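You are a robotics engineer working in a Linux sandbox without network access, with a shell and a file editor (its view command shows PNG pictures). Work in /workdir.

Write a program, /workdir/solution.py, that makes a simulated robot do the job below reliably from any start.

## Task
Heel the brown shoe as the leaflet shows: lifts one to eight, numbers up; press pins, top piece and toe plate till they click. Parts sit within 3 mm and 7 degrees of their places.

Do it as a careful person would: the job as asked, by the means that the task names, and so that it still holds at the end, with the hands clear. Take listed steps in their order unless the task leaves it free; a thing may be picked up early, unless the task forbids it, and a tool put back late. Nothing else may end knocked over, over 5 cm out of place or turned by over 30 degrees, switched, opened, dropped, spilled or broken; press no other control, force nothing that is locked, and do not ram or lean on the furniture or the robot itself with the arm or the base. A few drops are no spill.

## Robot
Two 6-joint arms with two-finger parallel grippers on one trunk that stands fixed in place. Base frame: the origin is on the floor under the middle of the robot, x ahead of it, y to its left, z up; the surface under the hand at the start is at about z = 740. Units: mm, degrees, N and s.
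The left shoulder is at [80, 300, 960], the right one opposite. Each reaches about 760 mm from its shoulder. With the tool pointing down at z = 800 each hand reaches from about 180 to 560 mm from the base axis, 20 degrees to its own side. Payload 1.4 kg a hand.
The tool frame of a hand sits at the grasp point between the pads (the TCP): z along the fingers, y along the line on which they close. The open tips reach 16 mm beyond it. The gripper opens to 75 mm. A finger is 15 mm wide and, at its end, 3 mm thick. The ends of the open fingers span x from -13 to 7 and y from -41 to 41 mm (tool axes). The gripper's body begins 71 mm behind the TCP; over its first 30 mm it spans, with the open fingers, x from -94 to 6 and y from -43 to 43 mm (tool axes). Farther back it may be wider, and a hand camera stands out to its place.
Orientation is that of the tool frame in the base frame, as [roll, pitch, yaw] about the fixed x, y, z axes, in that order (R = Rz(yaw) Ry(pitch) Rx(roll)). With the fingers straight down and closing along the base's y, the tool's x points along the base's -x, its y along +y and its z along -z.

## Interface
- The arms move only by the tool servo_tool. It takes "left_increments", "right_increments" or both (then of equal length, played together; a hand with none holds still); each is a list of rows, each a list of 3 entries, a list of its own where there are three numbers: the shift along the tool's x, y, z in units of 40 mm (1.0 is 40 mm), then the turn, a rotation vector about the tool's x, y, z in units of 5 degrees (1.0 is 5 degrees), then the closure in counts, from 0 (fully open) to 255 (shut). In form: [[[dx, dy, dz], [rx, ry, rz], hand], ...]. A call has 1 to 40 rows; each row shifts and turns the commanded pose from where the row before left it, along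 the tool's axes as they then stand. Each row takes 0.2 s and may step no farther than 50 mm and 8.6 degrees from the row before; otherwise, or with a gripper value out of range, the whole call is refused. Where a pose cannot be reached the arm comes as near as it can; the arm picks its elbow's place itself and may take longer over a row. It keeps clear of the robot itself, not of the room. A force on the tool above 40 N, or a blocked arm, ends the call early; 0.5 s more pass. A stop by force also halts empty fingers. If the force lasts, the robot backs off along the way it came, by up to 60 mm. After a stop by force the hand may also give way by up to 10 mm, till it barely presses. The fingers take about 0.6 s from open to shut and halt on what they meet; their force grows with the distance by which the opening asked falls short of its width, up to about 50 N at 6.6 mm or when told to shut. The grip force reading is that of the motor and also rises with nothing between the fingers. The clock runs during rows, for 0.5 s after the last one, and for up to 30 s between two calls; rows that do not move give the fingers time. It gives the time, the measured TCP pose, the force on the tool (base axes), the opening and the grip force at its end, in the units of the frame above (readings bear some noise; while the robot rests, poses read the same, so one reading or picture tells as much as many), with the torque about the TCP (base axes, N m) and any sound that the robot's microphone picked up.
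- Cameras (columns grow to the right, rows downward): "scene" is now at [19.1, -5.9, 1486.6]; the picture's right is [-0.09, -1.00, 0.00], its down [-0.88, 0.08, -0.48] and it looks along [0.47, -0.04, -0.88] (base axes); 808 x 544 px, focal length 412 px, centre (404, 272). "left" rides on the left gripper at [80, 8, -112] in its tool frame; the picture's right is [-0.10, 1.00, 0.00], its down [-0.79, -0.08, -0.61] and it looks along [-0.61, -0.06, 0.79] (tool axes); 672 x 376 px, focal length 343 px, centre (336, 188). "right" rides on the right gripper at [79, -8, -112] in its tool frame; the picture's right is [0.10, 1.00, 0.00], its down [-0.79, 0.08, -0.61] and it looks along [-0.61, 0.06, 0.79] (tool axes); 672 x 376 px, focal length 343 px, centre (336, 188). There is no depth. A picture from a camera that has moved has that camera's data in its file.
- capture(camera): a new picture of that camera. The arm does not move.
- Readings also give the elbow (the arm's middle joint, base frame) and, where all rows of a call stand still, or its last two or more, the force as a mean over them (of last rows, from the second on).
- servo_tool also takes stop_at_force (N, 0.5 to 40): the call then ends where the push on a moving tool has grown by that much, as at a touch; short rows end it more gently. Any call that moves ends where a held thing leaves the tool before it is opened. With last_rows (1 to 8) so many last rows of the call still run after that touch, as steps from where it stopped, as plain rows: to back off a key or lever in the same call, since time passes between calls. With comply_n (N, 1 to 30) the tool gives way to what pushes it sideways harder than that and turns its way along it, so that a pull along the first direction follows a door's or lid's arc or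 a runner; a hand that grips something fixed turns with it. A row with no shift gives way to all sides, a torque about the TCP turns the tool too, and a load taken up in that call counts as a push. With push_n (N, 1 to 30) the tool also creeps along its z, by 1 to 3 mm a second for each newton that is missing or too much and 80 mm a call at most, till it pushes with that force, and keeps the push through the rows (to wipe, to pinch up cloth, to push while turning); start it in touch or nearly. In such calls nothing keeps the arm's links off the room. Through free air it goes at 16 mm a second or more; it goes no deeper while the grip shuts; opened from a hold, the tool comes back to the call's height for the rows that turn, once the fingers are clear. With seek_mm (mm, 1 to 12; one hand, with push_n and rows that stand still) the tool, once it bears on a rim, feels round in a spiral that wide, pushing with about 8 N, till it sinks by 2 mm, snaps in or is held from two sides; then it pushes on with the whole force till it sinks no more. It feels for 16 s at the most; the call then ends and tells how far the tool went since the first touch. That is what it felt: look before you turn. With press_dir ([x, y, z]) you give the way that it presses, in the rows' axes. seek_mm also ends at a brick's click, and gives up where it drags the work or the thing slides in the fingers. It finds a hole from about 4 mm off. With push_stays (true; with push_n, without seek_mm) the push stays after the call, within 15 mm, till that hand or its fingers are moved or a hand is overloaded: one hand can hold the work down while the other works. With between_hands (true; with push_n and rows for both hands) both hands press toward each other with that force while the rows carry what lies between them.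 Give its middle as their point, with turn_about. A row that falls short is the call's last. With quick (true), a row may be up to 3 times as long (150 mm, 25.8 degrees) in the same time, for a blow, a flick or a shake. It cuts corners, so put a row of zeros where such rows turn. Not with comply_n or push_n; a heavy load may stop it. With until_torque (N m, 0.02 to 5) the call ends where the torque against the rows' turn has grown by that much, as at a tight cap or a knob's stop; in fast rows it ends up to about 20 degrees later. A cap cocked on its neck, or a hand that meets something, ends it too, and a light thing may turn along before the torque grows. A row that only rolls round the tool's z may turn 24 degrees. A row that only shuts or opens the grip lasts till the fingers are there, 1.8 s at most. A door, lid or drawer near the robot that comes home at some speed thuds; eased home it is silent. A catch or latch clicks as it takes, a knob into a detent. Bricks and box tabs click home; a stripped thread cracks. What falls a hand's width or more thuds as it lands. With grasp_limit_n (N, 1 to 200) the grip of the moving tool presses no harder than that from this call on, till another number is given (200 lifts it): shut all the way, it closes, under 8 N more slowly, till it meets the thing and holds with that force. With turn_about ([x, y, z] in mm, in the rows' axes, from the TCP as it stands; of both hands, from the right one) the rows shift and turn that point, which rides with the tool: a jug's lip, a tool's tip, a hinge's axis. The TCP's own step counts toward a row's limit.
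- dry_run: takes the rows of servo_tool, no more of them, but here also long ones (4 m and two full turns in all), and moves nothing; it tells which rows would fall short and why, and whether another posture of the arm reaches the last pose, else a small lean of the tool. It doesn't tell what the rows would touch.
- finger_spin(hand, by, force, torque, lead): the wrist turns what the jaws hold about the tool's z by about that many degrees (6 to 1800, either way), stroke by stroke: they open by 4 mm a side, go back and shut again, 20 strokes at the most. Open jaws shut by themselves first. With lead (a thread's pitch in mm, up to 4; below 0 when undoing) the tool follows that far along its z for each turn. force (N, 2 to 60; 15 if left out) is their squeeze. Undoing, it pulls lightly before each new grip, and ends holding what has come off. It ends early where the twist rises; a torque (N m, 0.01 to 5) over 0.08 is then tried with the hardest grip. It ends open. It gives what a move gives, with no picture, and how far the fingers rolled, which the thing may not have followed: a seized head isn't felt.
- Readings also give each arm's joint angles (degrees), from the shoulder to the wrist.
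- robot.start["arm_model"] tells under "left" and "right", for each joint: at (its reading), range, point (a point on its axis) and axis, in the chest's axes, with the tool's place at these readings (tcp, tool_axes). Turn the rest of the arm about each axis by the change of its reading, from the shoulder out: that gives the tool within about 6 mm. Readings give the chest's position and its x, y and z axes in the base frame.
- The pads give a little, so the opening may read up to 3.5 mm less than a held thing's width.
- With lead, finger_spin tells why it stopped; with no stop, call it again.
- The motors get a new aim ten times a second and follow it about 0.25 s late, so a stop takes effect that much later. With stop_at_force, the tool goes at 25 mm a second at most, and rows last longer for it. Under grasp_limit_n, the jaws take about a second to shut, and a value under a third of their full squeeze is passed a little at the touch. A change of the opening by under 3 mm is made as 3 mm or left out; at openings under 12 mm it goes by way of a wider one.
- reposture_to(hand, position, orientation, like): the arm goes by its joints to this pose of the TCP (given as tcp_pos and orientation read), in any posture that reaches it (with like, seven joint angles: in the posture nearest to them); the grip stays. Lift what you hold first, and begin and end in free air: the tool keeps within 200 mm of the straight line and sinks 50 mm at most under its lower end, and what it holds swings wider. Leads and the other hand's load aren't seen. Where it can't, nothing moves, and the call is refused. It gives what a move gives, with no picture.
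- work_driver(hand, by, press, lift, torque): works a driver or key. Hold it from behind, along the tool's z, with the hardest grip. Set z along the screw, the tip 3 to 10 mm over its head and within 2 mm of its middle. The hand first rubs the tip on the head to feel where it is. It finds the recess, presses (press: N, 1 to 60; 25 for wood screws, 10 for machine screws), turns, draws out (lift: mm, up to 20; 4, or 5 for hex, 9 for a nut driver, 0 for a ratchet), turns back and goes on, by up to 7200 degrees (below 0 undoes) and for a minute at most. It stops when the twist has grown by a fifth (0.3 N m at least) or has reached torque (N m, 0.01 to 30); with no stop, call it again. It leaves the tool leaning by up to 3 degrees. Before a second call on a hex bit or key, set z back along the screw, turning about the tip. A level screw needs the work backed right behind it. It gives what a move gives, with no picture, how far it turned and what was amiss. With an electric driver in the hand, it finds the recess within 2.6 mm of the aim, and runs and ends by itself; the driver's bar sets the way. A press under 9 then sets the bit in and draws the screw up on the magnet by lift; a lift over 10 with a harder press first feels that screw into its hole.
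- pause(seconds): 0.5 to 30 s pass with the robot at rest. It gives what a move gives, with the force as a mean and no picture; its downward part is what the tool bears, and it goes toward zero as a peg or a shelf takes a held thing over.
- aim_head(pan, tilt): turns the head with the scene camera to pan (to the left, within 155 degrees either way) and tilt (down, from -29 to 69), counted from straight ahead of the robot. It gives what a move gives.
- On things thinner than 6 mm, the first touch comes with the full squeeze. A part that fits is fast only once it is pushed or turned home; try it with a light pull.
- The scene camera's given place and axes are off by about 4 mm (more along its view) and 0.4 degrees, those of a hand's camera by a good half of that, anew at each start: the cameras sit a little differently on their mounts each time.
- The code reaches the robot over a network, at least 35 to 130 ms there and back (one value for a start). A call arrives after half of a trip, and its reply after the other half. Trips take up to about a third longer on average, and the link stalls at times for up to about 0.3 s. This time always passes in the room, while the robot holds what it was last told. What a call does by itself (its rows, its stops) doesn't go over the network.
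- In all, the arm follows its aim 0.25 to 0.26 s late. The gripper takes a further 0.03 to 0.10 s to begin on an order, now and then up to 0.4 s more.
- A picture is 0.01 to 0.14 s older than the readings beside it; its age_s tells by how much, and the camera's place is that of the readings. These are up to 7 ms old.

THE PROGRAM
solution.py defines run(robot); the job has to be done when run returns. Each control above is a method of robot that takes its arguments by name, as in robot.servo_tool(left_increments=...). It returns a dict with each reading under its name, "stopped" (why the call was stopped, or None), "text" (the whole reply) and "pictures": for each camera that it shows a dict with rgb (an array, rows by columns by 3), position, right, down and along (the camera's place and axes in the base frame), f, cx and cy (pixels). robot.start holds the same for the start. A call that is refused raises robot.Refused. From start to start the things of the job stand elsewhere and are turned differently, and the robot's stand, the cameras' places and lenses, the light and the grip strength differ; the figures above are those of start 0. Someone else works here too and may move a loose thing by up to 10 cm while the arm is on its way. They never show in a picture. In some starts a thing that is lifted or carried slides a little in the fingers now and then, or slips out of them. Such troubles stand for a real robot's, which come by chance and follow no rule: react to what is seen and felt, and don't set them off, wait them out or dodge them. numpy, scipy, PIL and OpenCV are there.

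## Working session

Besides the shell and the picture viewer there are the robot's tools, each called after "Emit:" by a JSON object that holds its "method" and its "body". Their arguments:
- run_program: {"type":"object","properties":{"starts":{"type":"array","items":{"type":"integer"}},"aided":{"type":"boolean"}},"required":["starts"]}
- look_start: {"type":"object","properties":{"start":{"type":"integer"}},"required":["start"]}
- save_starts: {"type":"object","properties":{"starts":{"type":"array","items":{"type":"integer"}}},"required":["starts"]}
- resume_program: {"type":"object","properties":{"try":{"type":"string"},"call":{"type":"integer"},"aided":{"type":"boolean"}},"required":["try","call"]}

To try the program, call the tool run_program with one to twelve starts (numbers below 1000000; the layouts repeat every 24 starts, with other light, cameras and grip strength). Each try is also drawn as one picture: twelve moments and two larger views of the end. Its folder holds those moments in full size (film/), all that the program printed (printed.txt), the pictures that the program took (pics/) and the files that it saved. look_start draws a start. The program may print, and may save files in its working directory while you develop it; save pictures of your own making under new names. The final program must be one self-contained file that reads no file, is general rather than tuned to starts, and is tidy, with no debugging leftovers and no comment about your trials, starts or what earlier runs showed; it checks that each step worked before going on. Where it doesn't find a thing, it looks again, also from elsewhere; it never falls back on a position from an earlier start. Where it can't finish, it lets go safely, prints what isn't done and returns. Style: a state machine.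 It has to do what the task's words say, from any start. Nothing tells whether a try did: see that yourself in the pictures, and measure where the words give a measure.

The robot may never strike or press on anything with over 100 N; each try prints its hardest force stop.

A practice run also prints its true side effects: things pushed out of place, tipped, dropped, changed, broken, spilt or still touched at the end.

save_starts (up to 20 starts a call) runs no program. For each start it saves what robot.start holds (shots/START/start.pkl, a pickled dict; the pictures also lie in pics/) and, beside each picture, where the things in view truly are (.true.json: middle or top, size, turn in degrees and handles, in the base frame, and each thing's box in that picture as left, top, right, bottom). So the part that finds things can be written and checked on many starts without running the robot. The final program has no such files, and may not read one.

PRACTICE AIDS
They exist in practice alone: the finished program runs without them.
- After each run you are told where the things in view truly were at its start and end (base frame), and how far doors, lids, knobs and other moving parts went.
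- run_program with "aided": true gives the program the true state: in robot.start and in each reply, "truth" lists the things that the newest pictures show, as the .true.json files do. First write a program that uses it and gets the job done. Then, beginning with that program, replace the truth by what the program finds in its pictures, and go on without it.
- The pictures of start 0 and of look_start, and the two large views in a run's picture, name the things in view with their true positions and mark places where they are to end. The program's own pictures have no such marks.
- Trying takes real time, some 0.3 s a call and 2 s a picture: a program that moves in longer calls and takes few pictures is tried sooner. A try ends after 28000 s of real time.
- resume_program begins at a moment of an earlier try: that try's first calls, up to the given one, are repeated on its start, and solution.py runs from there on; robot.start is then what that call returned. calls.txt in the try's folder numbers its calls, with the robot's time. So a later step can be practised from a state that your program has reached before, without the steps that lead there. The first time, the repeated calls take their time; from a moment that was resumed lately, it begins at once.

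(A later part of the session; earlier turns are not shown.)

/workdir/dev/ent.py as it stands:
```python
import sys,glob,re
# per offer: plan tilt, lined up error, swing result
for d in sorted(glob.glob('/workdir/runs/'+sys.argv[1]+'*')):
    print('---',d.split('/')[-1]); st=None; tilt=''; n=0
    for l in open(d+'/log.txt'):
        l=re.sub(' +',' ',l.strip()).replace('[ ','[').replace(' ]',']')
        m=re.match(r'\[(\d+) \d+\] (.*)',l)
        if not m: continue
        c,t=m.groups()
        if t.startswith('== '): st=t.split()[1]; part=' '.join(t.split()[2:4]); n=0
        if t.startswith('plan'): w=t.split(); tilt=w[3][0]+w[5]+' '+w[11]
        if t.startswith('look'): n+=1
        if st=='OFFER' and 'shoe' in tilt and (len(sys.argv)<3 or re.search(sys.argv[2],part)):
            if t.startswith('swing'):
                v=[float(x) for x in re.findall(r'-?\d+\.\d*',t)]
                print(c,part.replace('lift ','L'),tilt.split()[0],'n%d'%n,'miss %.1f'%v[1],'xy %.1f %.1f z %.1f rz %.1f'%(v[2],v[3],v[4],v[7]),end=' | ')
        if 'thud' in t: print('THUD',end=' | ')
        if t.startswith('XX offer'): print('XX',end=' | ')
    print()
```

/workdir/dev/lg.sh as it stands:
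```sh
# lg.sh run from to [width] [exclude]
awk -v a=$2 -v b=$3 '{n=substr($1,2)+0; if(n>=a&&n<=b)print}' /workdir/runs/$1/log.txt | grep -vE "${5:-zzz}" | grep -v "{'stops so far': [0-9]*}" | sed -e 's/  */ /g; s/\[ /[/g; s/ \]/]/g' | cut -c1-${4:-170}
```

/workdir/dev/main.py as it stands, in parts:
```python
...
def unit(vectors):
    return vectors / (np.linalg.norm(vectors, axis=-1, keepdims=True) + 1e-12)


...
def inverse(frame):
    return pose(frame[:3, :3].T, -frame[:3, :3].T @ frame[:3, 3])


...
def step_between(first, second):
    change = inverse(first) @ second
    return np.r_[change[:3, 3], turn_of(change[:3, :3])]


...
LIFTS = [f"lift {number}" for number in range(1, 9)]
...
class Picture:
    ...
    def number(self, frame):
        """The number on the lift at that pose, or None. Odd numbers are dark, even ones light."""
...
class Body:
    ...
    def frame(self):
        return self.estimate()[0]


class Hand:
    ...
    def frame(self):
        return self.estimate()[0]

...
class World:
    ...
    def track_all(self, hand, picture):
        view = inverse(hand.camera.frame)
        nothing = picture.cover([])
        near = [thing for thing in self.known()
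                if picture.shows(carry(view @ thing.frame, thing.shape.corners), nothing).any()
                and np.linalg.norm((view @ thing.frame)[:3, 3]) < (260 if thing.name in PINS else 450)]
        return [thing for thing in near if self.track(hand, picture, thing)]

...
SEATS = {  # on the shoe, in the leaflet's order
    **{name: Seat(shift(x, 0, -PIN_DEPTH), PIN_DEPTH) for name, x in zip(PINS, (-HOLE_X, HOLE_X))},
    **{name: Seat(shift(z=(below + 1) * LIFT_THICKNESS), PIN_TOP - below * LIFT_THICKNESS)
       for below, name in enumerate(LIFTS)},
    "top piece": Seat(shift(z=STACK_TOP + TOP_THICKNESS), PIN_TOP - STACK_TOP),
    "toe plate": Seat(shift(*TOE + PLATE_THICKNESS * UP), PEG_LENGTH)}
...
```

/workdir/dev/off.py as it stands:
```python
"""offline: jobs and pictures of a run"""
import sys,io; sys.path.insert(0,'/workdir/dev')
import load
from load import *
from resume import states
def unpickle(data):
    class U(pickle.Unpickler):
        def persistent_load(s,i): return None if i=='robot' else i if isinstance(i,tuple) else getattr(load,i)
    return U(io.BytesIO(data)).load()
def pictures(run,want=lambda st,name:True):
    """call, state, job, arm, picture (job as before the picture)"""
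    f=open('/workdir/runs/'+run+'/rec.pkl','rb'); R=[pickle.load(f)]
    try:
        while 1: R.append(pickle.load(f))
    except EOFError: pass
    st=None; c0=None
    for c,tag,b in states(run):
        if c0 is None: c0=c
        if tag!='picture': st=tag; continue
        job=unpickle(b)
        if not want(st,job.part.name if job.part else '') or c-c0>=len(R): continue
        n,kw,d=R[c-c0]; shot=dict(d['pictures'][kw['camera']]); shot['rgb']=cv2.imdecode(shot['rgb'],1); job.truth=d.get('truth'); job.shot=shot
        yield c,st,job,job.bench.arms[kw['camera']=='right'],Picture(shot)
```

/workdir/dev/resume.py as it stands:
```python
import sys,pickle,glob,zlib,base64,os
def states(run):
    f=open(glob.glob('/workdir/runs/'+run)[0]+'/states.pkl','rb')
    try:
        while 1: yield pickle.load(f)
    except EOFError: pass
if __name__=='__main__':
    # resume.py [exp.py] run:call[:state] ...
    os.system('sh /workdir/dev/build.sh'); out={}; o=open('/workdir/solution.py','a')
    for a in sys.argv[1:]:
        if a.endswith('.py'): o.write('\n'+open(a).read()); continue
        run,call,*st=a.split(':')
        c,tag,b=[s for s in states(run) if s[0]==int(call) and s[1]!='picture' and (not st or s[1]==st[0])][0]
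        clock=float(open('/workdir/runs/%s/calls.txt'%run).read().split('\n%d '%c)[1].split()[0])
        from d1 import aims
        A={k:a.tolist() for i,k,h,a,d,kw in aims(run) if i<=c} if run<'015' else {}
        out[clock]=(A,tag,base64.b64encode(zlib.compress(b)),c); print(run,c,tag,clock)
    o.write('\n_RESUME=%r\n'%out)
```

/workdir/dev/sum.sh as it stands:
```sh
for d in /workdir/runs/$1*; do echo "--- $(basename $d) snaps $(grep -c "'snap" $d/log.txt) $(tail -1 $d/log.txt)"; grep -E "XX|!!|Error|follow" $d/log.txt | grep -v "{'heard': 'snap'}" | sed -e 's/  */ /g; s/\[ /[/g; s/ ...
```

View /workdir/v/s.png

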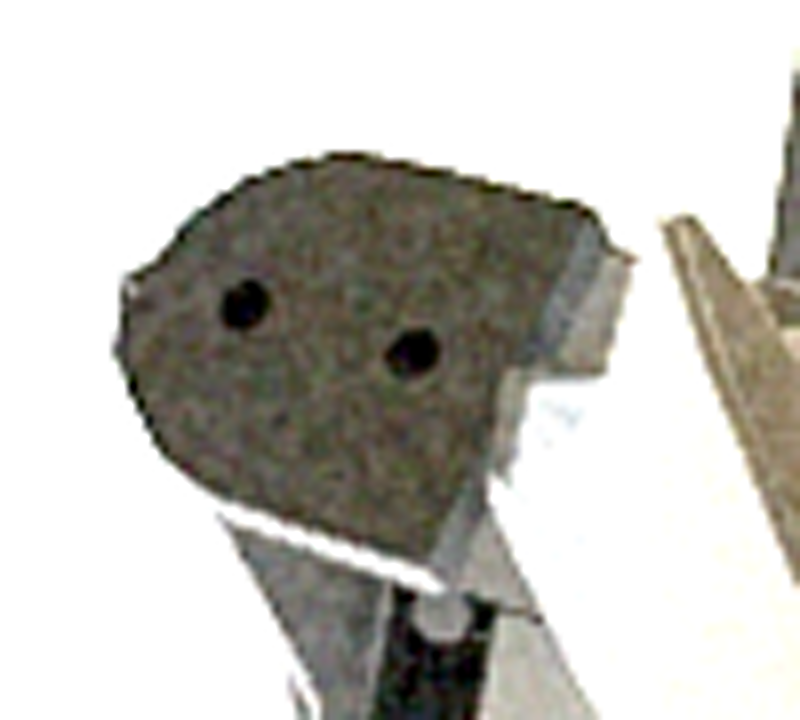

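```bash
cd /workdir && python dev/ent.py 014 lift | sed -e 's/miss [0-9.-]* //g; s/ rz [0-9.-]*//g' | cut -c1-900; sh dev/sum.sh 014 4 110
```

```text
--- 014_start1
82 L1 l22 n2 xy -2.0 -3.2 z 38.5 | 
--- 014_start10
92 L1 l34 n2 xy 0.7 -0.1 z 27.8 | 117 L2 r26 n4 xy 0.2 1.6 z 27.4 | 140 L3 l38 n3 xy -0.2 0.1 z 25.8 | 159 L4 r26 n2 xy -0.2 0.6 z 18.9 | 179 L5 l38 n2 xy -3.0 -2.6 z 20.4 | THUD | 198 L6 l38 n2 xy -1.1 -1.6 z 15.6 | 218 L7 r26 n2 xy 0.2 0.0 z 10.8 | THUD | 242 L8 r26 n3 xy -1.0 1.0 z 6.3 | 
--- 014_start11
90 L1 l22 n2 xy -0.4 0.3 z 30.2 | 
--- 014_start12

--- 014_start19
114 L1 r38 n3 xy 1.0 -1.7 z 38.9 | 131 L2 r38 n2 xy 1.9 -2.2 z 34.5 | THUD | 168 L3 r38 n2 xy 1.7 -2.0 z 28.5 | 191 L4 r38 n3 xy 0.5 -0.7 z 20.4 | 234 L5 r38 n2 xy -0.0 -0.1 z 12.7 | 282 L6 r38 n4 xy 0.3 -0.5 z 10.8 | 302 L7 r38 n3 xy 1.4 0.5 z 7.0 | 324 L8 r38 n3 xy 1.0 -0.3 z 2.0 | 
--- 014_start2
99 L1 l26 n3 xy 0.6 0.7 z 28.9 | 145 L2 l26 n4 xy -0.3 0.0 z 33.6 | XX | XX | XX | 215 L2 l26 n4 xy -0.1 2.4 z 34.2 | XX | 224 L2 l26 n2 xy 1.9 0.6 z 33.6 | XX | 253 L2 l26 n7 xy 2.3 2.8 z 33.8 | XX | XX | XX | 316 L2 l26 n2 xy 1.7 4.3 z 33.9 | XX | 333 L2 l26 n4 xy 2.1 5.1 z 33.3 | XX | XX | 
--- 014_start3
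105 L1 l30 n4 xy -1.2 -0.8 z 38.4 | XX | 119 L1 l30 n3 xy -0.4 -0.4 z 38.0 | XX | 138 L1 l30 n4 xy 0.3 -0.3 z 28.7 | 176 L2 l30 n2 xy 1.0 0.2 z 31.0 | 194 L3 l30 n2 xy 0.4 0.4 z 22.5 | 236 L4 l30 n3 xy -0.8 0.9 z 20.4 | 255 L5 l30 n2 xy -0.3 0.4 z 14.5 | 276 L6 l30 n3 xy -0.7 -0.0 z 8.2 | 323 L7 l30 n3 xy 0.1 -0.2 z 7.3 | 363 L8 l30 n2 xy -0.2 0.2 z 3.2 | XX | XX | 
--- 014_start4
96 L1 l38 n3 xy 0.4 0.6 z 28.6 | 150 L2 l38 n7 xy -1.3 0.5 z 29.0 | 170 L3 l38 n2 xy 1.0 0.6 z 23.1 | 214 L4 l38 n3 xy 0.6 0.3 z 17.6 | 238 L5 l38 n3 xy 0.8 -1.2 z 20.3 | XX | 248 L5 l38 n2 xy -0.6 -0.1 z 20.0 | XX | 265 L5 l38 n4 xy -1.2 0.5 z 20.2 | XX | 281 L5 l38 n4 xy 0.4 -0.3 z 19.9 | XX | 297 L5 l38 n4 xy 1.3 -0.4 z 20.2 | XX | 311 L5 l38 n3 xy -0.4 0.1 z 19.7 | XX | XX | 347 L5 l38 n2 xy 0.6 0.1 z 19.9 | XX | 359 L5 l38 n3 xy -0.0 0.1 z 19.8 | XX | 386 L5 l38 n7 xy -1.0 -0.6 z 20.2 | XX | 402 L5 l38 n4 xy -1.2 1.1 z 19.9 | XX | 
--- 014_start6
89 L1 l22 n3 xy -1.1 -2.6 z 37.9 | 126 L2 l22 n2 xy -0.7 0.4 z 27.4 | 144 L3 l22 n2 xy 0.0 0.6 z 23.5 | 184 L4 l22 n3 xy -0.2 0.6 z 18.2 | 200 L5 l22 n2 xy -0.3 -0.1 z 16.4 | 226 L6 l22 n4 xy -0.4 0.1 z 9.8 | 265 L7 l22 n3 xy -0.6 -1.2 z 5.5 | 306 L8 l22 n2 xy -0.6 0.1 z 3.7 | XX | 
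--- 014_start1 snaps 2 [140 195] real time 217
[88 136] !! servo_tool {'left hand out of reach, approached as far as the arm can': 'row 9 (row 9: the arm wou
[88 136] XX pick lift 2 the arm was stopped
[93 141] !! servo_tool {'left hand out of reach, approached as far as the arm can': 'row 2 (row 2: the arm wou
[93 141] XX pick lift 2 the arm was stopped
--- 014_start10 snaps 2 [626 817] real time 1067
[181 300] !! servo_tool {'heard': 'thud'}
[232 392] !! servo_tool {'heard': 'thud'}
[246 412] follow lift 8 False ['0.52/0.82 [-0.6 0.4 -8.2 2.3 0.4 -2.9]', '0.61/0.87 [-0.6 2.1 -9.6 -3.7 2.9 -3
[246 412] XX check lift 8 the lift 8 is not where it was expected
--- 014_start11 snaps 2 [142 202] real time 239
[96 151] !! servo_tool {'left hand out of reach, approached as far as the arm can': 'row 9 (row 9: the arm wou
[96 151] XX pick lift 2 the arm was stopped
[101 156] !! servo_tool {'left hand out of reach, approached as far as the arm can': 'row 1 (row 1: the arm wo
[101 156] XX pick lift 2 the arm was stopped
--- 014_start12 snaps 0 [400 404] real time 507
[19 26] follow pin 1 False ['0.67/1.00 [-2.2 1.7 0.9 -3.4 -2.1 0.5]', '0.53/1.00 [-1.5 1.2 -0.5 -4.9 -3.9 0.2]
[19 26] XX pick pin 1 the pin 1 is not where it was expected
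[57 65] XX locate pin 1 the pin 1 is nowhere to be seen
[95 103] XX locate pin 1 the pin 1 is nowhere to be seen
--- 014_start19 snaps 4 [415 723] real time 1055
[134 222] !! servo_tool {'heard': 'thud'}
[371 654] follow shoe False ['0.96/0.09 [-0.4 -0.1 -0.1 0. -0. -0.2]', '0.96/0.09 [-0.4 -0.1 -0.1 0. -0. -0.2]
[371 654] XX press top piece the shoe is not where it was expected
--- 014_start2 snaps 2 [361 619] real time 858
[145 236] XX offer lift 2 the lift 2 did not go on
[172 285] XX offer lift 2 the hand does not come to rest in its place
[199 334] XX offer lift 2 the hand does not come to rest in its place
[215 360] XX offer lift 2 the lift 2 did not go on
--- 014_start3 snaps 2 [603 955] real time 1636
[105 169] XX offer lift 1 the lift 1 did not go on
[119 192] XX offer lift 1 the lift 1 did not go on
[397 670] XX push top piece the top piece did not click
[416 696] XX push top piece the top piece did not click
--- 014_start4 snaps 2 [403 682] real time 973
[238 403] XX offer lift 5 the lift 5 did not go on
[248 419] XX offer lift 5 the lift 5 did not go on
[265 448] XX offer lift 5 the lift 5 did not go on
[281 473] XX offer lift 5 the lift 5 did not go on
--- 014_start6 snaps 4 [508 856] real time 1418
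[82 132] follow lift 1 True ['0.50/1.00 [0.1 2.2 -3.5 -4.9 0.2 -0.4]', '0.89/1.00 [-0.1 -0.4 -5.7 3.2 0.1 0.1]
[330 569] XX push top piece the top piece did not click
[350 597] XX push top piece the top piece did not click
[371 628] XX push top piece the top piece did not click
```

```bash
cd /workdir && cat dev/sh.py dev/load.py; sh dev/lg.sh 014_start6 60 130 200 "settle"
```

```text
import sys,cv2,glob,numpy as np,os
# sh.py run ids [cols scale x0 x1 y0 y1 gamma]; an id may be run:id
ids=sys.argv[2].split(','); a=[float(x) for x in sys.argv[3:]]; a+=[2,.5,0,1344,0,578,1][len(a):]; cols=int(a[0]); x0,x1,y0,y1=map(int,a[2:6])
I=[]; run=sys.argv[1]
for i in ids:
    if ':' in i: run,i=i.split(':')
    d=run if run[0]=='/' else glob.glob('/workdir/runs/'+run)[0]
    f=min(glob.glob(d+'/o*.jpg'),key=lambda f:abs(int(os.path.basename(f)[1:-4])-int(i)+.1))
    im=cv2.resize(cv2.imread(f)[y0:y1,x0:x1],None,fx=a[1],fy=a[1],interpolation=cv2.INTER_AREA); im=((im/255.)**a[6]*255).astype(np.uint8); cv2.putText(im,os.path.basename(f)[1:-4],(3,16),0,.55,(0,255,255),2); I.append(im)
while len(I)%cols: I.append(I[0]*0)
cv2.imwrite('/workdir/v/s.png',np.vstack([np.hstack(I[i:i+cols]) for i in range(0,len(I),cols)]))
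import glob,pickle,time,sys
exec(compile(''.join(open(f).read() for f in sorted(glob.glob('/workdir/src/[0-9]_*.py'))),'/workdir/dev/main.py','exec'))
open('/workdir/dev/main.py','w').write(''.join(open(f).read() for f in sorted(glob.glob('/workdir/src/[0-9]_*.py'))))
np.set_printoptions(precision=2,suppress=True,linewidth=170)
def rec(run):
    f=open(glob.glob('/workdir/runs/'+run)[0]+'/rec.pkl','rb'); out=[pickle.load(f)]
    try:
        while 1: out.append(pickle.load(f))
    except EOFError: pass
    for n,k,d in out[1:]:
        for p in d['pictures'].values(): p['rgb']=cv2.imdecode(p['rgb'],1)
    return out
[60 95] swing -12.2 missing 3.2 [-0.67 -0.22 6.99 0.37 0.04 -0.83] [-3.9 0.5 3.7]
[60 95] inhand [-0.34 0.04 -0.43 0.06 0.05 -0.02]
[60 95] == PUSH pin 2 
[61 96] bear 4 [-0.69 -0. 7.19 0.37 0.04 -0.84] [4.1 -1.1 4.6]
[62 97] bear 8 [-1.71 1.84 4.21 0.51 -0.11 -1.04] [0.5 0. 5.4]
[63 98] bear 12 [-1.5 2.35 2.02 0.53 -0.26 -1.09] [3.5 -1.3 10.]
[64 99] !! servo_tool {'heard': 'snap'}
[64 99] bear 16 [-0.21 2.96 -4.35 1.05 -0.7 -1.04] [-1.8 0.2 11.7]
[65 100] bear 20 [0.03 3.43 -5.44 1.17 -0.82 -1.04] [-0.7 0.8 17.8]
[66 102] bear 7 [-1.3 1.45 -2.89 0.58 -0.2 -1.03] [5.9 -1.9 8.9]
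[67 103] bear 0 [-1.2 0.35 -1.4 0.38 -0.1 -0.9] [-2.3 0.1 -0.2]
[67 103] == RELEASE pin 2 
[68 104] == CHECK pin 2 
[70 106] look l shoe:0.98/0.51[0.1 0.5 -0.6 0.1 -0.1 -0.2] L1:1.00/0.56 L5:1.00/0.98 pin 1:0.96/1.00 pin 2:0.98/1.00[-0.1 -0. -0.5 -0.3 0.2 0.]
[70 106] sits pin 2 [-0.02 -0.02 0.08 0.22 -0.08 21.14]
[70 106] == PICK lift 1 
[70 106] plan lift 1 left tilt 22 yaw 1 z 761.3 to shoe [-14. 49. 84. 25. 83. -16.] [22. 36. 79. 44. 96. 17.]
[73 114] look l L1:0.85/1.00[-1.4 2.2 0.4 0.4 -0.3 -0.3] L5:0.95/0.88
[75 116] look l L1:0.81/0.92[-0. -0.1 -0.1 0.1 -0.3 -0.] L5:0.94/0.84
[75 116] lined up [0.7 -0.42 -0.28 0.6 -0.34 -0.02] 0.8
[76 118] opening 69.2
[76 118] == OFFER lift 1 
[78 124] look l shoe:0.97/0.35[1.5 -0.5 -0.1 0. -0.1 0.2] L1:0.80/1.00[-0.1 0.2 0.5 0.2 0.1 0.1] pin 1:0.86/0.53 pin 2:0.77/0.55
[82 132] look l shoe:0.98/0.35[-0.1 0.2 -0.2 0.1 0. 0.1] ~L1:0.32/1.00[-0. -0.1 -0.1 0.2 -0.4 0.1] L5:1.00/0.28 pin 2:0.81/0.29
[82 132] follow lift 1 True ['0.50/1.00 [0.1 2.2 -3.5 -4.9 0.2 -0.4]', '0.89/1.00 [-0.1 -0.4 -5.7 3.2 0.1 0.1]']
[86 139] look l shoe:0.98/0.32[-0.1 0.1 -0.3 0.1 -0. -0.] L1:0.79/1.00[0.1 0.3 0.1 -0.2 0. -0.1] pin 1:0.72/0.33 pin 2:0.89/0.33
[86 139] lined up [0.12 0.23 -0. 0.15 0.71 -0.06] 6.5
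[89 143] swing -13.5 missing 1.3 [-1.13 -2.57 37.92 0.09 0.71 -0.04] [-0.7 0.2 4.9]
[89 143] inhand [-0.17 -0.47 -6.08 3.72 0.08 0.13]
[89 143] == SLIDE lift 1 
[90 144] == RELEASE lift 1 
[91 146] == CHECK lift 1 
[93 148] look l shoe:0.97/0.41[-0.5 0.8 -0.4 0.1 0. -0.] L1:0.90/0.70[-0.2 -0. -0.1 0.5 0.8 -1.4] L5:1.00/0.93 pin 1:0.78/1.00 pin 2:0.95/1.00
[93 148] sits lift 1 [-0.2 0.01 -0. 0.4 0.78 -1.42]
[93 148] == PICK lift 2 
[93 148] plan lift 2 right tilt 26 yaw 1 z 761.9 to block [21. 27. 124. 2. 100. 16.] [53. 36. 105. 20. 112. 47.]
[97 156] look r L2:0.86/1.00[0.8 -0.6 -0.5 0.3 -0.1 -0.3] L4:0.93/0.56 L7:0.94/0.90 L8:0.93/1.00 ~toe plate:0.94/0.16
[101 164] look r L2:0.81/0.95[-0.5 -0.4 -0.3 0.4 -0. -0.2] L4:1.00/0.31 L7:0.93/0.75 L8:0.97/1.00 toe plate:0.96/0.23
[101 164] lined up [-0.62 0.52 0.3 -0.82 -0.4 0.54] 1.2
[102 165] opening 66.5
[102 165] == OFFER lift 2 
[104 171] look r block:0.94/0.55 L2:0.90/1.00[0.1 -1.1 0. 0.3 -1. -0.2] ~L3:1.00/0.17 L5:0.93/1.00 L8:0.91/1.00 top piece:0.82/1.00 toe plate:0.97/1.00
[106 174] look r block:0.98/0.41 L2:0.90/1.00[0.1 -0.1 -0.1 -0.1 0. 0.1] ~L3:1.00/0.16 L5:0.95/1.00 L8:0.90/1.00 top piece:0.79/1.00 toe plate:0.97/1.00
[106 174] lined up [-1.55 0.31 -0. 1.08 -0.13 0.35] 6.6
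[109 178] swing -6.6 missing 1.9 [-0.5 -0.22 2.19 0.96 -0.46 0.32] [-1.6 -1. 4.]
[109 178] inhand [0.07 0.16 -0.98 0.75 -0.61 0.01]
[109 178] == RELEASE lift 2 
[110 179] == PICK lift 2 
[110 179] plan lift 2 left tilt 22 yaw 0 z 769.2 to shoe [47. 34. 108. 21. 103. 42.] [22. 36. 78. 45. 96. 17.]
[114 188] look l block:0.93/0.27 L2:0.83/1.00[-6.2 0.2 -0.4 0.6 -0.3 2.2] L5:1.00/0.66 ~L8:1.00/0.16 top piece:0.85/0.97 toe plate:0.96/1.00
[117 193] look l ~block:0.93/0.19 L2:0.83/0.96[0.3 -0.4 -0.1 0.2 -0. 0.1] L4:0.92/0.89 L5:0.98/0.51 ~L8:1.00/0.15 top piece:0.90/0.75 toe plate:0.98/1.00
[117 193] lined up [0.04 -0.42 -0.02 0.51 1.3 -0.44] 7.6
[119 196] swing -8.6 missing 5.2 [8.78 -1.36 1.65] [-2.1 2.9 6.4]
[120 197] opening 66.1
[120 197] == OFFER lift 2 
[122 203] look l shoe:0.96/0.29[0.6 -0.1 0. 0.1 -0. 0.1] L1:1.00/0.27 L2:0.80/1.00[-0.2 0.4 -0.5 0.4 -0. -0.1] pin 1:1.00/0.47 pin 2:0.88/0.49
[124 206] look l shoe:0.98/0.34[0.5 -0.3 0.1 0. -0. 0.1] L1:0.79/0.45 L2:0.79/1.00[-0.1 -0. -0.1 -0. -0.1 -0.] L5:1.00/0.32
[124 206] lined up [-0.64 0.12 0. 0.15 0.04 0.03] 5.8
[126 208] swing -12.8 missing -2.7 [-0.69 0.38 27.45 1.13 -0.35 -0.06] [-2.4 1.8 -0.5]
[126 208] inhand [-0.17 1.42 -4.13 -0.58 -0.26 -0.06]
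[126 208] == SLIDE lift 2 
[127 210] == RELEASE lift 2 
[128 211] == CHECK lift 2 
[130 213] look l shoe:0.97/0.39[-1.3 0.4 -0. 0. 0.1 -0.2] L2:0.96/0.74[-0.4 0.6 -0.1 0.7 0.6 0.4] L5:1.00/0.91 pin 1:0.71/1.00 pin 2:0.80/1.00
[130 213] sits lift 2 [-0.35 0.28 -0.46 0.69 0.65 0.3]
[130 213] == PICK lift 3 
[130 213] plan lift 3 left tilt 22 yaw 1 z 762.0 to shoe [-0. 27. 124. 6. 87. -4.] [22. 35. 77. 46. 96. 18.]
```

```bash
cd /workdir && python dev/sh.py 014_start4 228,236,246,263,014_start2:132,143,213,251 4 1.0 440 900 130 480 0.8; sh dev/lg.sh 014_start2 128 216 230 "settle" | head -30
```

```text
[129 207] swing -8.9 missing 3.8 [10.08 -0.52 -0.22] [-4.4 4.6 4.7]
[130 209] opening 66.4
[130 209] == OFFER lift 2 
[132 214] look l shoe:0.97/0.27[0.6 -0.4 -0.8 0.1 -0.1 0.1] L1:1.00/0.37 L2:0.83/1.00[0.1 0.1 -1.2 0.2 -0.1 0.3] pin 1:1.00/0.76 pin 2:0.94/0.73
[136 221] look l shoe:1.00/0.32[-0.5 0.1 -0. 0. -0. -0.1] L1:0.86/0.51 L2:0.80/1.00[-0.1 -0.1 -0.1 0.1 -0.1 -0.]
[140 228] look l shoe:0.98/0.30[0.6 -0.5 0.1 -0. 0. 0.1] L1:0.98/0.31 L2:0.87/1.00[0.1 0.1 0.1 0.1 0.1 0.] pin 1:0.67/0.37 ~pin 2:0.39/0.37
[143 233] look l shoe:1.00/0.28[-0.1 -0.4 0.3 -0. 0. 0.] L1:1.00/0.28 L2:0.83/1.00[-0. -0.1 -0. -0. -0. -0.] pin 1:0.90/0.41 pin 2:0.80/0.41
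[143 233] lined up [-0.35 -0.2 0. -0.97 -0.1 0.08] 7.5
[145 236] swing -14.5 missing 7.7 [-0.28 0.01 33.62 -0.96 -0.07 0.03] [-5.1 2.9 1.]
[145 236] XX offer lift 2 the lift 2 did not go on
[145 236] == RECOVER lift 2 the lift 2 did not go on
[146 237] swing 12.0 missing -1.4 [-0.24 1.06 44.37 -1.96 0.29 0.13] [10.5 -5.1 1.6]
[146 237] == OFFER lift 2 
[148 240] look l shoe:0.99/0.30[1.1 -0.3 -0.5 0.1 -0. 0.1] L1:1.00/0.37 L2:0.83/1.00[0. -0. -0. 0. 0.1 0.] pin 1:1.00/0.65 pin 2:1.00/0.65
[152 248] look l shoe:0.97/0.35[-0.9 0.4 -0.1 0. 0. -0.1] L1:0.78/0.57 L2:0.83/1.00[-0. -0. -0.1 0. -0.1 0.]
[156 255] look l shoe:0.98/0.28[0.3 0. 0.1 0. -0. 0.] L1:0.98/0.28 L2:0.84/1.00[0. -0.1 -0. -0.1 0. -0.] pin 1:0.78/0.47 pin 2:0.73/0.45
[160 263] look l shoe:0.97/0.27[0.7 -0.3 -0.1 0. -0. 0.1] L1:1.00/0.36 L2:0.81/1.00[-0. 0. -0. 0. -0. -0.1] pin 1:0.90/0.59 pin 2:0.80/0.61
[164 270] look l shoe:0.99/0.28[-0.2 0. -0.4 0.1 -0. -0.] L1:0.98/0.29 L2:0.87/1.00[-0. 0. -0.1 -0.2 -0.1 0.1] pin 1:1.00/0.53 pin 2:0.77/0.53
[168 277] look l shoe:0.99/0.27[-0.4 0.2 -0. 0. 0. -0.] L1:1.00/0.30 L2:0.85/1.00[0. 0. 0. 0. 0.1 -0.] pin 1:1.00/0.57 pin 2:0.86/0.57
[172 285] look l shoe:0.99/0.27[-0.2 0.1 -0. 0. 0. -0.] L1:0.98/0.36 L2:0.79/1.00[-0. -0.1 -0. 0. -0.1 -0.1] pin 1:1.00/0.59 pin 2:0.90/0.61
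[172 285] XX offer lift 2 the hand does not come to rest in its place
[172 285] == RECOVER lift 2 the hand does not come to rest in its place
[173 286] swing 12.0 missing -4.8 [-0.16 -0.22 66.12 -3.27 0.48 0.03] [7.3 -2.7 1.]
[173 286] == OFFER lift 2 
[175 289] look l shoe:0.99/0.29[0.9 -0.5 -0.2 -0. -0. 0.1] L1:1.00/0.37 L2:0.87/1.00[0. -0. 0. -0. 0.1 0.1] pin 1:1.00/0.67 pin 2:1.00/0.69
[179 297] look l shoe:0.98/0.29[-0.6 0. 0.1 -0. -0. -0.1] L1:0.91/0.31 L2:0.85/1.00[0. -0. -0. 0.1 -0. -0.1] pin 1:1.00/0.35 pin 2:0.72/0.37
[183 304] look l shoe:1.00/0.26[-0.3 0.3 -0.1 0.1 0. -0.] L1:1.00/0.34 L2:0.78/1.00[-0. -0.1 -0.1 -0. -0.1 -0.] pin 1:0.93/0.59 pin 2:0.96/0.57
[187 312] look l shoe:0.96/0.29[0.6 -0.1 -0.1 0. -0. 0.1] L1:0.98/0.31 L2:0.86/1.00[0. 0.1 0. -0.1 0. 0.1] pin 1:0.77/0.53 pin 2:1.00/0.53
[191 319] look l shoe:0.99/0.28[1.3 -0.8 0.4 -0.1 0.1 0.2] L1:0.98/0.28 L2:0.82/1.00[-0. -0.1 -0. 0. 0. -0.] pin 1:0.95/0.45 pin 2:0.82/0.45
[195 326] look l shoe:0.97/0.27[-1.3 0.7 -0.7 0.1 -0.1 -0.2] L1:1.00/0.30 L2:0.81/1.00[-0. -0. 0. 0. -0. 0.] pin 1:1.00/0.57 pin 2:0.86/0.57
```

View /workdir/v/s.png

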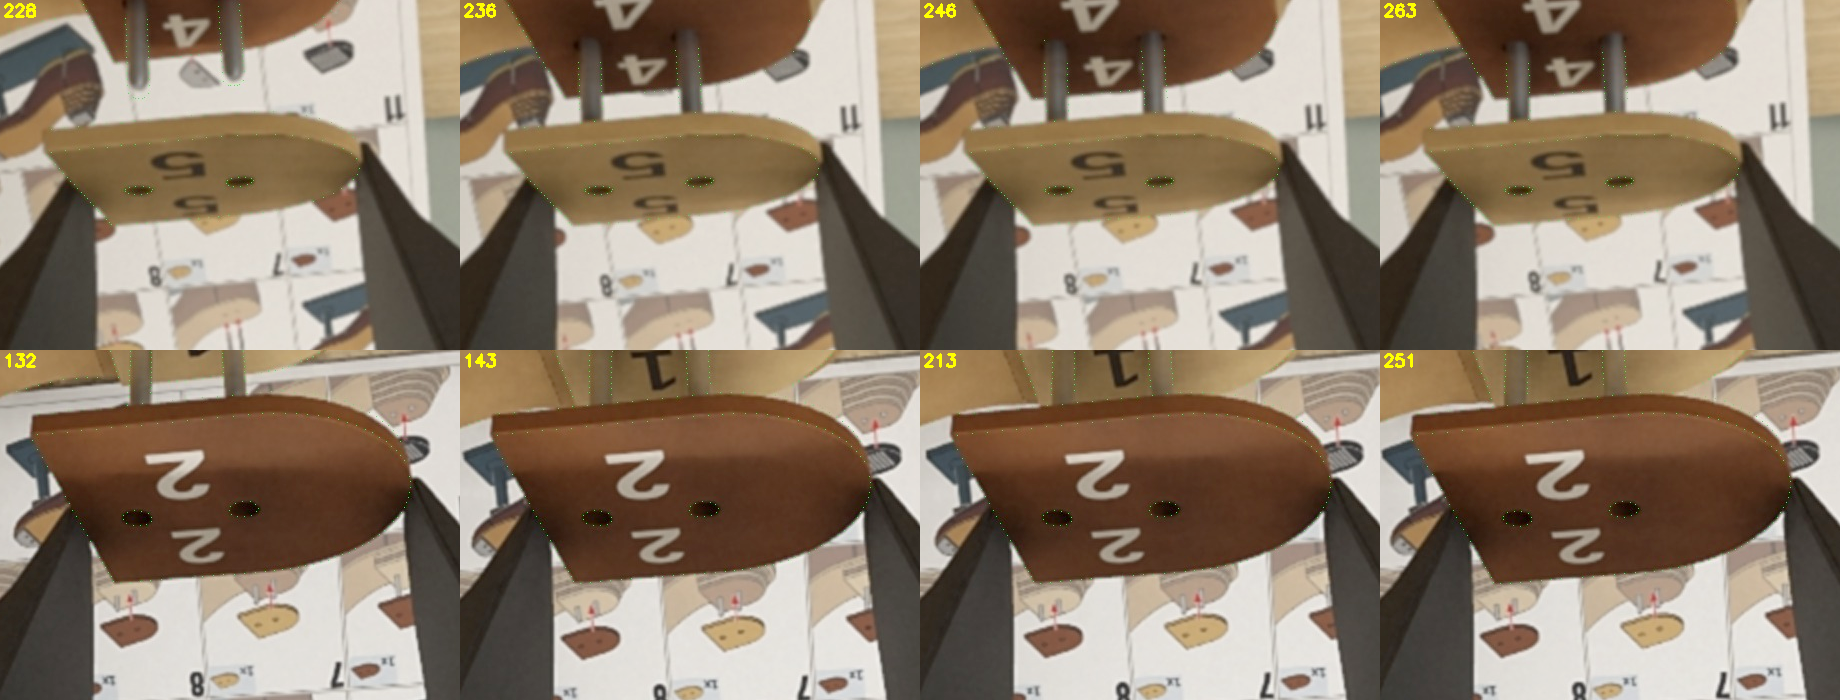

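```bash
cd /workdir && sh dev/lg.sh 014_start12 0 19 260 "settle|found"; cat > dev/h1.py <<'E'
from off import *
for run in sys.argv[1:]:
    out=[]
    for c,st,job,arm,pic in pictures(run,lambda st,n:st=='check' and n in LIFTS):
        w=job.bench.world; seen=w.track_all(arm,pic); p=job.part
        m=step_between(job.bench.shoe.frame@SEATS[p.name].frame,p.frame)
        ray=unit(p.frame[:3,3]-arm.camera.frame[:3,3])
        out.append('%s:%s%s z%.1f el%.0f'%(p.name[-1],pic.number(inverse(arm.camera.frame)@p.frame),'' if p in seen else '~',m[2],np.degrees(np.arcsin(-ray[2]))))
    print(run,' | '.join(out))
E
cd dev; python h1.py 014_start10 014_start19 014_start3 014_start6 014_start4
```

```text
[0 0] == SURVEY None 
[0 0] look l 
[1 3] look r 
[5 8] look r L2:0.98/0.50 L4:1.00/1.00 L8:0.93/1.00
[7 11] look r ~shoe:1.00/0.08[-0.1 -1.3 1.1 -0.1 -0.1 -0.1] L2:0.97/1.00
[9 13] look r shoe:0.99/0.91[-0.9 -2.1 1.5 -0.1 -0.2 -0.3] L8:0.93/0.89
[12 17] look l shoe:0.78/0.13[3.3 -10. -0.5 0.1 -0.1 -0.9] ~block:0.35/0.29 ~L1:0.56/1.00 L3:1.00/0.37 L5:1.00/1.00
[14 19] look l shoe:0.96/0.24[10.6 3.6 -2.7 0.3 -0. 0.7] ~block:0.38/1.00 L3:0.95/1.00 ~top piece:0.41/1.00 ~toe plate:0.42/1.00
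[16 21] look l ~shoe:0.47/0.80[-4.7 -1.2 -0.9 -0.3 0.4 -0.6] L5:1.00/0.85
[16 21] == PICK pin 1 
[16 21] plan pin 1 left tilt 22 yaw -50 z 749.1 to shoe [50. 37. 99. 23. 88. 2.] [28. 43. 61. 54. 88. 1.]
[19 26] look l ~block:0.45/0.37 L2:1.00/0.33 toe plate:0.96/0.68 ~pin 1:0.49/1.00[-1.2 0.6 -0.2 -0. 0.4 0.2] ~pin 2:0.51/1.00
[19 26] follow pin 1 False ['0.67/1.00 [-2.2 1.7 0.9 -3.4 -2.1 0.5]', '0.53/1.00 [-1.5 1.2 -0.5 -4.9 -3.9 0.2]']
[19 26] XX pick pin 1 the pin 1 is not where it was expected
[19 26] == RECOVER pin 1 the pin 1 is not where it was expected
014_start10 1:1 z0.1 el36 | 2:2 z-0.2 el48 | 3:3 z0.2 el34 | 4:4 z-0.6 el46 | 5:4 z-3.8 el34 | 6:6 z-4.3 el33 | 7:None z-3.2 el44 | 8:None~ z0.0 el43
014_start19 1:1 z0.1 el40 | 2:1 z-3.3 el41 | 3:3 z-4.8 el39 | 4:4 z-4.9 el38 | 5:5 z-4.4 el37 | 6:6 z-4.7 el36 | 7:7 z-4.0 el35 | 8:8 z-5.0 el33
014_start3 1:1 z-0.2 el44 | 2:2 z-0.4 el43 | 3:3 z-0.5 el42 | 4:4 z-0.7 el41 | 5:5 z-0.3 el40 | 6:6 z-0.7 el38 | 7:7 z-0.8 el38 | 8:8 z-1.2 el37
014_start6 1:1 z-0.0 el57 | 2:2 z-0.5 el56 | 3:3 z-0.5 el55 | 4:4 z0.2 el54 | 5:5 z-0.5 el54 | 6:6 z-0.2 el52 | 7:7 z0.1 el53 | 8:8 z-0.9 el52
014_start4 1:1 z-0.4 el40 | 2:2 z-0.6 el39 | 3:3 z-0.2 el38 | 4:4 z-0.5 el37
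```

```bash
cd /workdir && sh dev/lg.sh 014_start19 340 372 150 "settle|look"; sh dev/lg.sh 014_start6 425 508 150 "settle|look|bear (4|8|12) "; tail -c 1500 runs/014_start6/printed.txt; ls runs/014_start6 | grep -v "^o"
```

```text
[340 605] lined up [-0.23 0.39 0.18 0.7 -0.59 -0.34] -0.2
[341 607] opening 45.7
[341 607] == OFFER top piece 
[354 632] lined up [-0.24 0.11 0. 0.25 0.29 -0.07] 5.3
[356 635] swing -9.8 missing -4.0 [1.02 -2.46 1.53 0.17 0.48 -0.11] [-5.2 -4.5 -1.]
[356 635] inhand [0.09 -0.17 0.18 0.91 -0.85 0.24]
[356 635] == PUSH top piece 
[357 636] bear 4 [0.92 -2.12 0.71 0.4 0.48 -0.13] [2.5 2. 4.4]
[358 637] bear 8 [1. -1.25 -0.72 0.72 0.47 -0.23] [-0.4 -0.2 7.9]
[359 638] bear 12 [0.85 0.38 -2.47 1.31 0.51 -0.39] [-5.9 -4.4 8.6]
[360 639] bear 16 [0.61 0.95 -3.6 1.6 0.57 -0.55] [-0.7 -1.1 13.4]
[361 640] bear 20 [1.28 1.32 -4.74 1.91 0.71 -0.47] [-2. -2. 18.7]
[362 641] !! servo_tool {'heard': 'snap'}
[362 641] bear 24 [1.14 1.92 -6.99 2.42 0.84 -0.49] [-6.3 -5.5 20.6]
[363 642] bear 28 [0.36 3.21 -15.02 3.65 1.43 -0.67] [-8.7 -6.3 24.1]
[364 644] bear 9 [1.65 -1.09 -3.55 2.21 0.53 -0.85] [-3. -3.8 11.3]
[365 646] bear 0 [1.26 -2.56 -0.13 1.83 0.41 -1.13] [-2.1 -3.6 -0.2]
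[365 646] == RELEASE top piece 
[366 646] == CHECK top piece 
[368 648] sits top piece [0.04 -0.31 0.83 -0. 0.09 -0.89]
[368 648] == PRESS top piece 
[371 654] follow shoe False ['0.96/0.09 [-0.4 -0.1 -0.1 0. -0. -0.2]', '0.96/0.09 [-0.4 -0.1 -0.1 0. -0. -0.2]']
[371 654] XX press top piece the shoe is not where it was expected
[371 654] == RECOVER top piece the shoe is not where it was expected
[426 723] bear 16 [-1.25 -0.94 -3.87 3.18 -2.59 -0.04] [-3.8 2. 12.6]
[427 724] !! servo_tool {'heard': 'snap'}
[427 724] bear 20 [-0.54 -0.64 -5.38 3.78 -2.65 0.04] [-6. 3.2 16.6]
[428 725] bear 24 [0.17 -0.63 -5.9 4.35 -2.7 0.03] [-4.8 2.4 20.]
[430 728] bear 0 [0.64 -2.58 -1.63 4.67 -2.61 0.19] [-4.2 1.2 -0.6]
[430 728] == RELEASE top piece 
[431 729] == CHECK top piece 
[433 731] sits top piece [-0.11 -0.01 0.44 -0.12 0.36 -0.32]
[433 731] == PRESS top piece 
[447 756] lined up [-0.11 0.54 0.03 -1.03 2.65 0.74] 4.1
[448 758] swing -5.1 missing -9.4 [-0.58 -3.32 5.01] [-0.4 0.9 1.3]
[452 761] bear 16 [-0.46 -3.05 1.92] [-9.4 4.4 10.6]
[453 762] bear 20 [-1.27 -3.08 1.06] [-7.7 3.3 13.8]
[454 764] bear 7 [-1.29 -3.48 3.58] [2. 0.3 8.]
[455 765] bear 0 [-2.29 -7.5 7.15] [-8.4 3.6 -1.8]
[455 765] == CHECK top piece 
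[457 767] sits top piece [-0.31 0.01 0.37 1.11 -1.06 -0.47]
[457 767] == PICK toe plate 
[457 767] plan toe plate right tilt 21 yaw 0 z 762.1 to shoe [40. 25. 125. 11. 105. 35.] [27. 38. 67. 53. 101. 22.]
[468 789] lined up [-0.24 -0.35 0.09 -0.19 -0.29 0.06] 1.1
[469 795] opening 30.0
[469 795] == OFFER toe plate 
[477 810] lined up [-0.13 -0.57 0. -0.68 0.76 -0.24] 8.0
[480 814] swing -13.5 missing 3.7 [0.27 -0.11 1.19 -0.48 0.82 -0.26] [-4. -1.4 3.5]
[480 814] inhand [0.08 0.97 -2.27 0.16 1.27 0.19]
[480 814] == RELEASE toe plate 
[481 815] == CHECK toe plate 
[483 817] sits toe plate [0.12 0.02 1.7 -0.12 -0.27 -0.14]
[483 817] == PRESS toe plate 
[494 839] lined up [1.37 -0.11 -0.39 0.08 -1.19 0.06] 6.0
[497 843] swing -7.0 missing 5.5 [-0.35 2.28 2.83] [-1.5 0.2 3.6]
[501 847] bear 16 [0.02 3.66 -0.34] [3.3 2.1 16.5]
[502 848] !! servo_tool {'heard': 'snap'}
[502 848] bear 20 [-0.11 5.14 -2.16] [-0.5 -0.1 18.1]
[503 849] bear 24 [-0.16 6.8 -4.8] [1.1 0.1 22.3]
[505 851] bear 0 [0.54 2.84 2.8] [4.4 2.5 2.5]
[505 851] == CHECK toe plate 
[507 854] sits toe plate [0.16 0.16 0.35 -0.45 -0.04 -0.41]
[507 854] == LEAVE toe plate 
[508 856] real time 1418
calls.txt
film
film.png
log.txt
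pics
printed.txt
rec.pkl
solution.py
states.pkl
```

```bash
cd /workdir && sh dev/lg.sh 014_start19 372 415 150 "settle|look|bear (4|8|12) "; sh dev/lg.sh 014_start19 328 356 190 "look"; sh dev/lg.sh 020_start3 372 400 200 "look|est-true"
```

```text
[375 659] swing 12.0 missing 2.5 [4.03 -1.27 38.61] [0.6 1.5 -1.4]
[377 660] found shoe [541.46 -31.99 871.78] 89.6
[377 660] == CHECK top piece 
[379 662] sits top piece [-0.07 -0.81 0.49 -0.05 0.04 -0.89]
[379 662] == PICK toe plate 
[379 662] plan toe plate right tilt 22 yaw -0 z 762.0 to shoe [10. 23. 130. 6. 95. 12.] [6. 41. 62. 55. 93. 9.]
[385 674] lined up [0.17 1.04 -0.07 -0.11 0. -0.12] -0.8
[386 680] opening 30.2
[386 680] == OFFER toe plate 
[391 690] lined up [-0.33 -0.2 -0. 0.49 1.43 -0.16] 7.5
[394 695] swing -13.0 missing 0.7 [0.8 -0.92 2.23 0.76 1.44 -0.12] [-8.4 -1.5 -1.3]
[394 695] inhand [0.21 -1.02 -3.2 -1.06 5.17 -0.15]
[394 695] == RELEASE toe plate 
[395 696] == CHECK toe plate 
[397 697] sits toe plate [-0.19 0.1 1.5 -0.31 0.08 0.07]
[397 697] == PRESS toe plate 
[403 709] lined up [-1.11 0.78 0.38 0.1 0.92 -0.13] 7.2
[404 711] swing -8.2 missing -0.8 [2.49 -1.08 4.08] [-9.4 -0.7 -3.3]
[408 714] bear 16 [2.87 0.37 1.05] [-1.3 -1.1 14.3]
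[409 715] !! servo_tool {'heard': 'snap'}
[409 715] bear 20 [2.73 0.3 -1.05] [3.2 -0.4 19.9]
[410 716] bear 24 [3. 2.38 -3.63] [2. -1.2 24.6]
[412 719] bear 0 [3.21 -0.62 3.28] [-13.9 -2.6 -5.1]
[412 719] == CHECK toe plate 
[414 721] sits toe plate [0.01 0.28 0.83 -0.4 -0.11 0.29]
[414 721] == LEAVE toe plate 
[415 723] real time 1055
[329 587] settle [0, 1, 2, 3, 4, 5] [47. 32. 112. 7. 118. 43.] dq [0.04 0.47 -0.41 0. 0.13 -0.09] dp [1.02 0.91 -1.31]
[331 590] settle [2, 3, 4, 5] [47. 35. 114. 2. 119. 43.] dq [0.07 0.36 -0.4 0.31 -0.03 0.04] dp [-0.13 0.85 -1.24]
[332 592] settle [3, 4, 5] [47. 35. 114. 2. 119. 43.] dq [0.02 -0.07 -0.25 0.04 0.05 0.13] dp [1.23 1.41 1.59]
[333 595] settle [3, 4, 5] [47. 35. 113. 3. 119. 43.] dq [-0.05 0.02 -0.31 -0.09 -0.15 -0.19] dp [1.69 1.71 1.33]
[335 598] settle [3, 4, 5] [47. 35. 113. 3. 119. 43.] dq [0.06 0.05 -0.29 0.1 0.16 0.01] dp [0.99 1.06 0.94]
[336 600] settle [2, 3, 4, 5] [47. 35. 113. 3. 119. 43.] dq [0.02 0.02 -0.3 0.09 0.04 0.1] dp [1.15 1.33 1.16]
[337 602] settle [3, 4, 5] [47. 35. 113. 4. 119. 43.] dq [0.07 -0.05 -0.43 0.18 -0.08 0.1] dp [1.19 2.48 2.]
[339 605] settle [2, 3, 4, 5] [47. 35. 114. 3. 119. 43.] dq [-0. 0.07 -0.07 0.03 0.04 0.04] dp [0.17 0.01 -0.21]
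[340 605] lined up [-0.23 0.39 0.18 0.7 -0.59 -0.34] -0.2
[341 607] opening 45.7
[341 607] == OFFER top piece 
[342 612] settle [0, 1, 2, 3, 4, 5] [33. 44. 56. 46. 111. 29.] dq [0.11 0.55 -0.49 0.17 0.12 -0.03] dp [0.42 1.15 -2.42]
[344 615] settle [2, 3, 4, 5] [33. 43. 62. 41. 110. 29.] dq [0.07 0.44 -0.18 0.14 -0.09 0.09] dp [-0.48 0.87 -3.29]
[345 617] settle [2, 3, 4, 5] [33. 43. 61. 42. 111. 29.] dq [0.12 0.03 -0.01 0.17 0.36 0.1] dp [-0.62 -0.18 -0.3]
[347 620] settle [3, 4, 5] [33. 43. 60. 42. 111. 29.] dq [0.06 0.2 -1.01 0.29 -0.21 0.01] dp [1.64 2.5 3.7]
[348 622] settle [2, 3, 4, 5] [33. 43. 60. 42. 111. 29.] dq [0.13 0.1 -0.72 -0. 0.1 0.08] dp [1.74 2.35 3.55]
[349 625] settle [2, 3, 4, 5] [33. 43. 61. 42. 111. 29.] dq [-0.13 0.01 -0.18 0.26 -0.23 -0.23] dp [0.05 -0.83 0.37]
[351 627] settle [3, 4, 5] [33. 43. 60. 42. 112. 30.] dq [-0.03 0.05 -0.49 -0.48 -0.06 0.02] dp [3.08 1.89 3.42]
[352 630] settle [2, 3, 4, 5] [33. 43. 61. 42. 112. 30.] dq [0.07 0.21 0.02 0.26 0.06 0.02] dp [-1.24 -0.19 -2.54]
[353 632] settle [2, 3, 4, 5] [33. 43. 61. 42. 112. 30.] dq [0.04 -0. 0.3 -0.25 0.25 0.09] dp [0.01 -0.37 -1.19]
[354 632] lined up [-0.24 0.11 0. 0.25 0.29 -0.07] 5.3
[356 635] swing -9.8 missing -4.0 [1.02 -2.46 1.53 0.17 0.48 -0.11] [-5.2 -4.5 -1.]
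[356 635] inhand [0.09 -0.17 0.18 0.91 -0.85 0.24]
[356 635] == PUSH top piece 
[373 637] settle [0, 1, 2, 3, 4, 5] [28. 47. 47. 57. 104. 26.] dq [0.03 -0.25 0.75 -0.24 -0. -0.02] dp [-1.39 0.41 -1.68]
[375 640] settle [0, 2, 3, 4, 5] [28. 44. 55. 51. 103. 26.] dq [0.16 -0.17 -0.01 -0.01 0.03 0.01] dp [-0.51 -1.39 1.59]
[376 642] settle [3, 4, 5] [28. 44. 55. 51. 103. 26.] dq [0.21 -0.19 0.15 -0.16 0.03 0.03] dp [-0.72 -1.82 1.11]
[377 644] settle [2, 3, 4, 5] [28. 44. 56. 50. 104. 25.] dq [-0.11 0.06 0.17 -0.26 -0.05 -0.03] dp [0.75 0.66 -1.17]
[379 647] settle [3, 4, 5] [28. 44. 56. 50. 103. 26.] dq [0.07 0.19 -0.37 0.37 -0.04 0.06] dp [-0.52 -0.66 -0.15]
[380 649] settle [3, 4, 5] [28. 44. 56. 50. 103. 25.] dq [-0.12 -0.14 0.12 0.03 -0.14 -0.14] dp [-0.12 1. 0.43]
[381 652] settle [3, 4, 5] [28. 44. 55. 50. 103. 26.] dq [0.1 -0.05 -0.26 0.19 0.01 -0.04] dp [-0.22 -0.88 1.7]
[383 654] settle [3, 4, 5] [28. 44. 55. 50. 103. 25.] dq [-0.06 -0.05 0.03 -0.14 -0.27 -0.14] dp [0.36 -0.31 0.4]
[385 657] settle [3, 4, 5] [28. 44. 55. 50. 104. 26.] dq [0.06 0.06 0.04 -0.03 -0.02 -0.08] dp [-0.3 -0.47 -0.68]
[386 659] settle [3, 4, 5] [28. 44. 55. 50. 104. 26.] dq [-0.02 -0.01 -0.03 0.1 -0.12 -0.09] dp [-0.31 0.08 0.11]
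[387 659] lined up [0.36 0.27 0. 0.4 0.66 -0.24] 7.9
[388 660] dip -13.89156953147699 [-0.27 -0.97 2.25 0.45 0.58 -0.32] [-4.6 2.4 0.7] lead [-0.07 1.21 -0.36 0.26 -0.03 0.03]
[389 660] touch [0.03 -1.62 2.64 0.43 0.67 -0.55] L8 [0.06 0.2 0.71] [549.0, 69.0, 905.0] -90.0 [550.0, 68.0, 914.0]
[390 662] bear 6 [0.05 -0.95 1.04 0.74 0.51 -0.74] [-0.8 1.1 4.3]
[391 663] bear 2 [-0.45 -1.09 2.54 0.54 0.5 -0.75] [1.6 0.2 0.8]
[392 663] borne [0.12 -1.18 2.72 0.53 0.52 -0.98] L8 [-0.11 -0.02 0.98] [549.0, 69.0, 905.0] -90.0 [550.0, 68.0, 914.0]
[394 665] swing 10.0 missing -2.9 [-0.16 -2.53 19.45 -0.89 1.24 -0.87] [11.5 -6.1 2.4]
[396 668] settle [2, 3, 4, 5] [28. 44. 56. 50. 104. 26.] dq [-0.04 -0.07 0.07 -0.08 0.02 -0.05] dp [0.25 0.36 0.36]
[397 670] settle [2, 3, 4, 5] [28. 45. 54. 51. 103. 26.] dq [-0.01 0.23 -0.05 -0.01 -0.05 -0.04] dp [0.09 -0.07 -1.81]
[398 670] lined up [-0.43 -0.16 0. 0.86 0.77 -0.2] 5.4
[399 671] dip -11.391397813383492 [0.28 -2.27 2.64 0.75 0.63 -0.05] [1.6 -0.2 1.2] lead [0.1 1.01 0.03 0.18 -0.18 0.03]
[400 671] touch [-0.28 -1.65 2.61 0.78 0.6 -0.53] L8 [-0.12 -0.42 0.76] [549.0, 69.0, 905.0] -90.0 [550.0, 67.0, 914.0]
```

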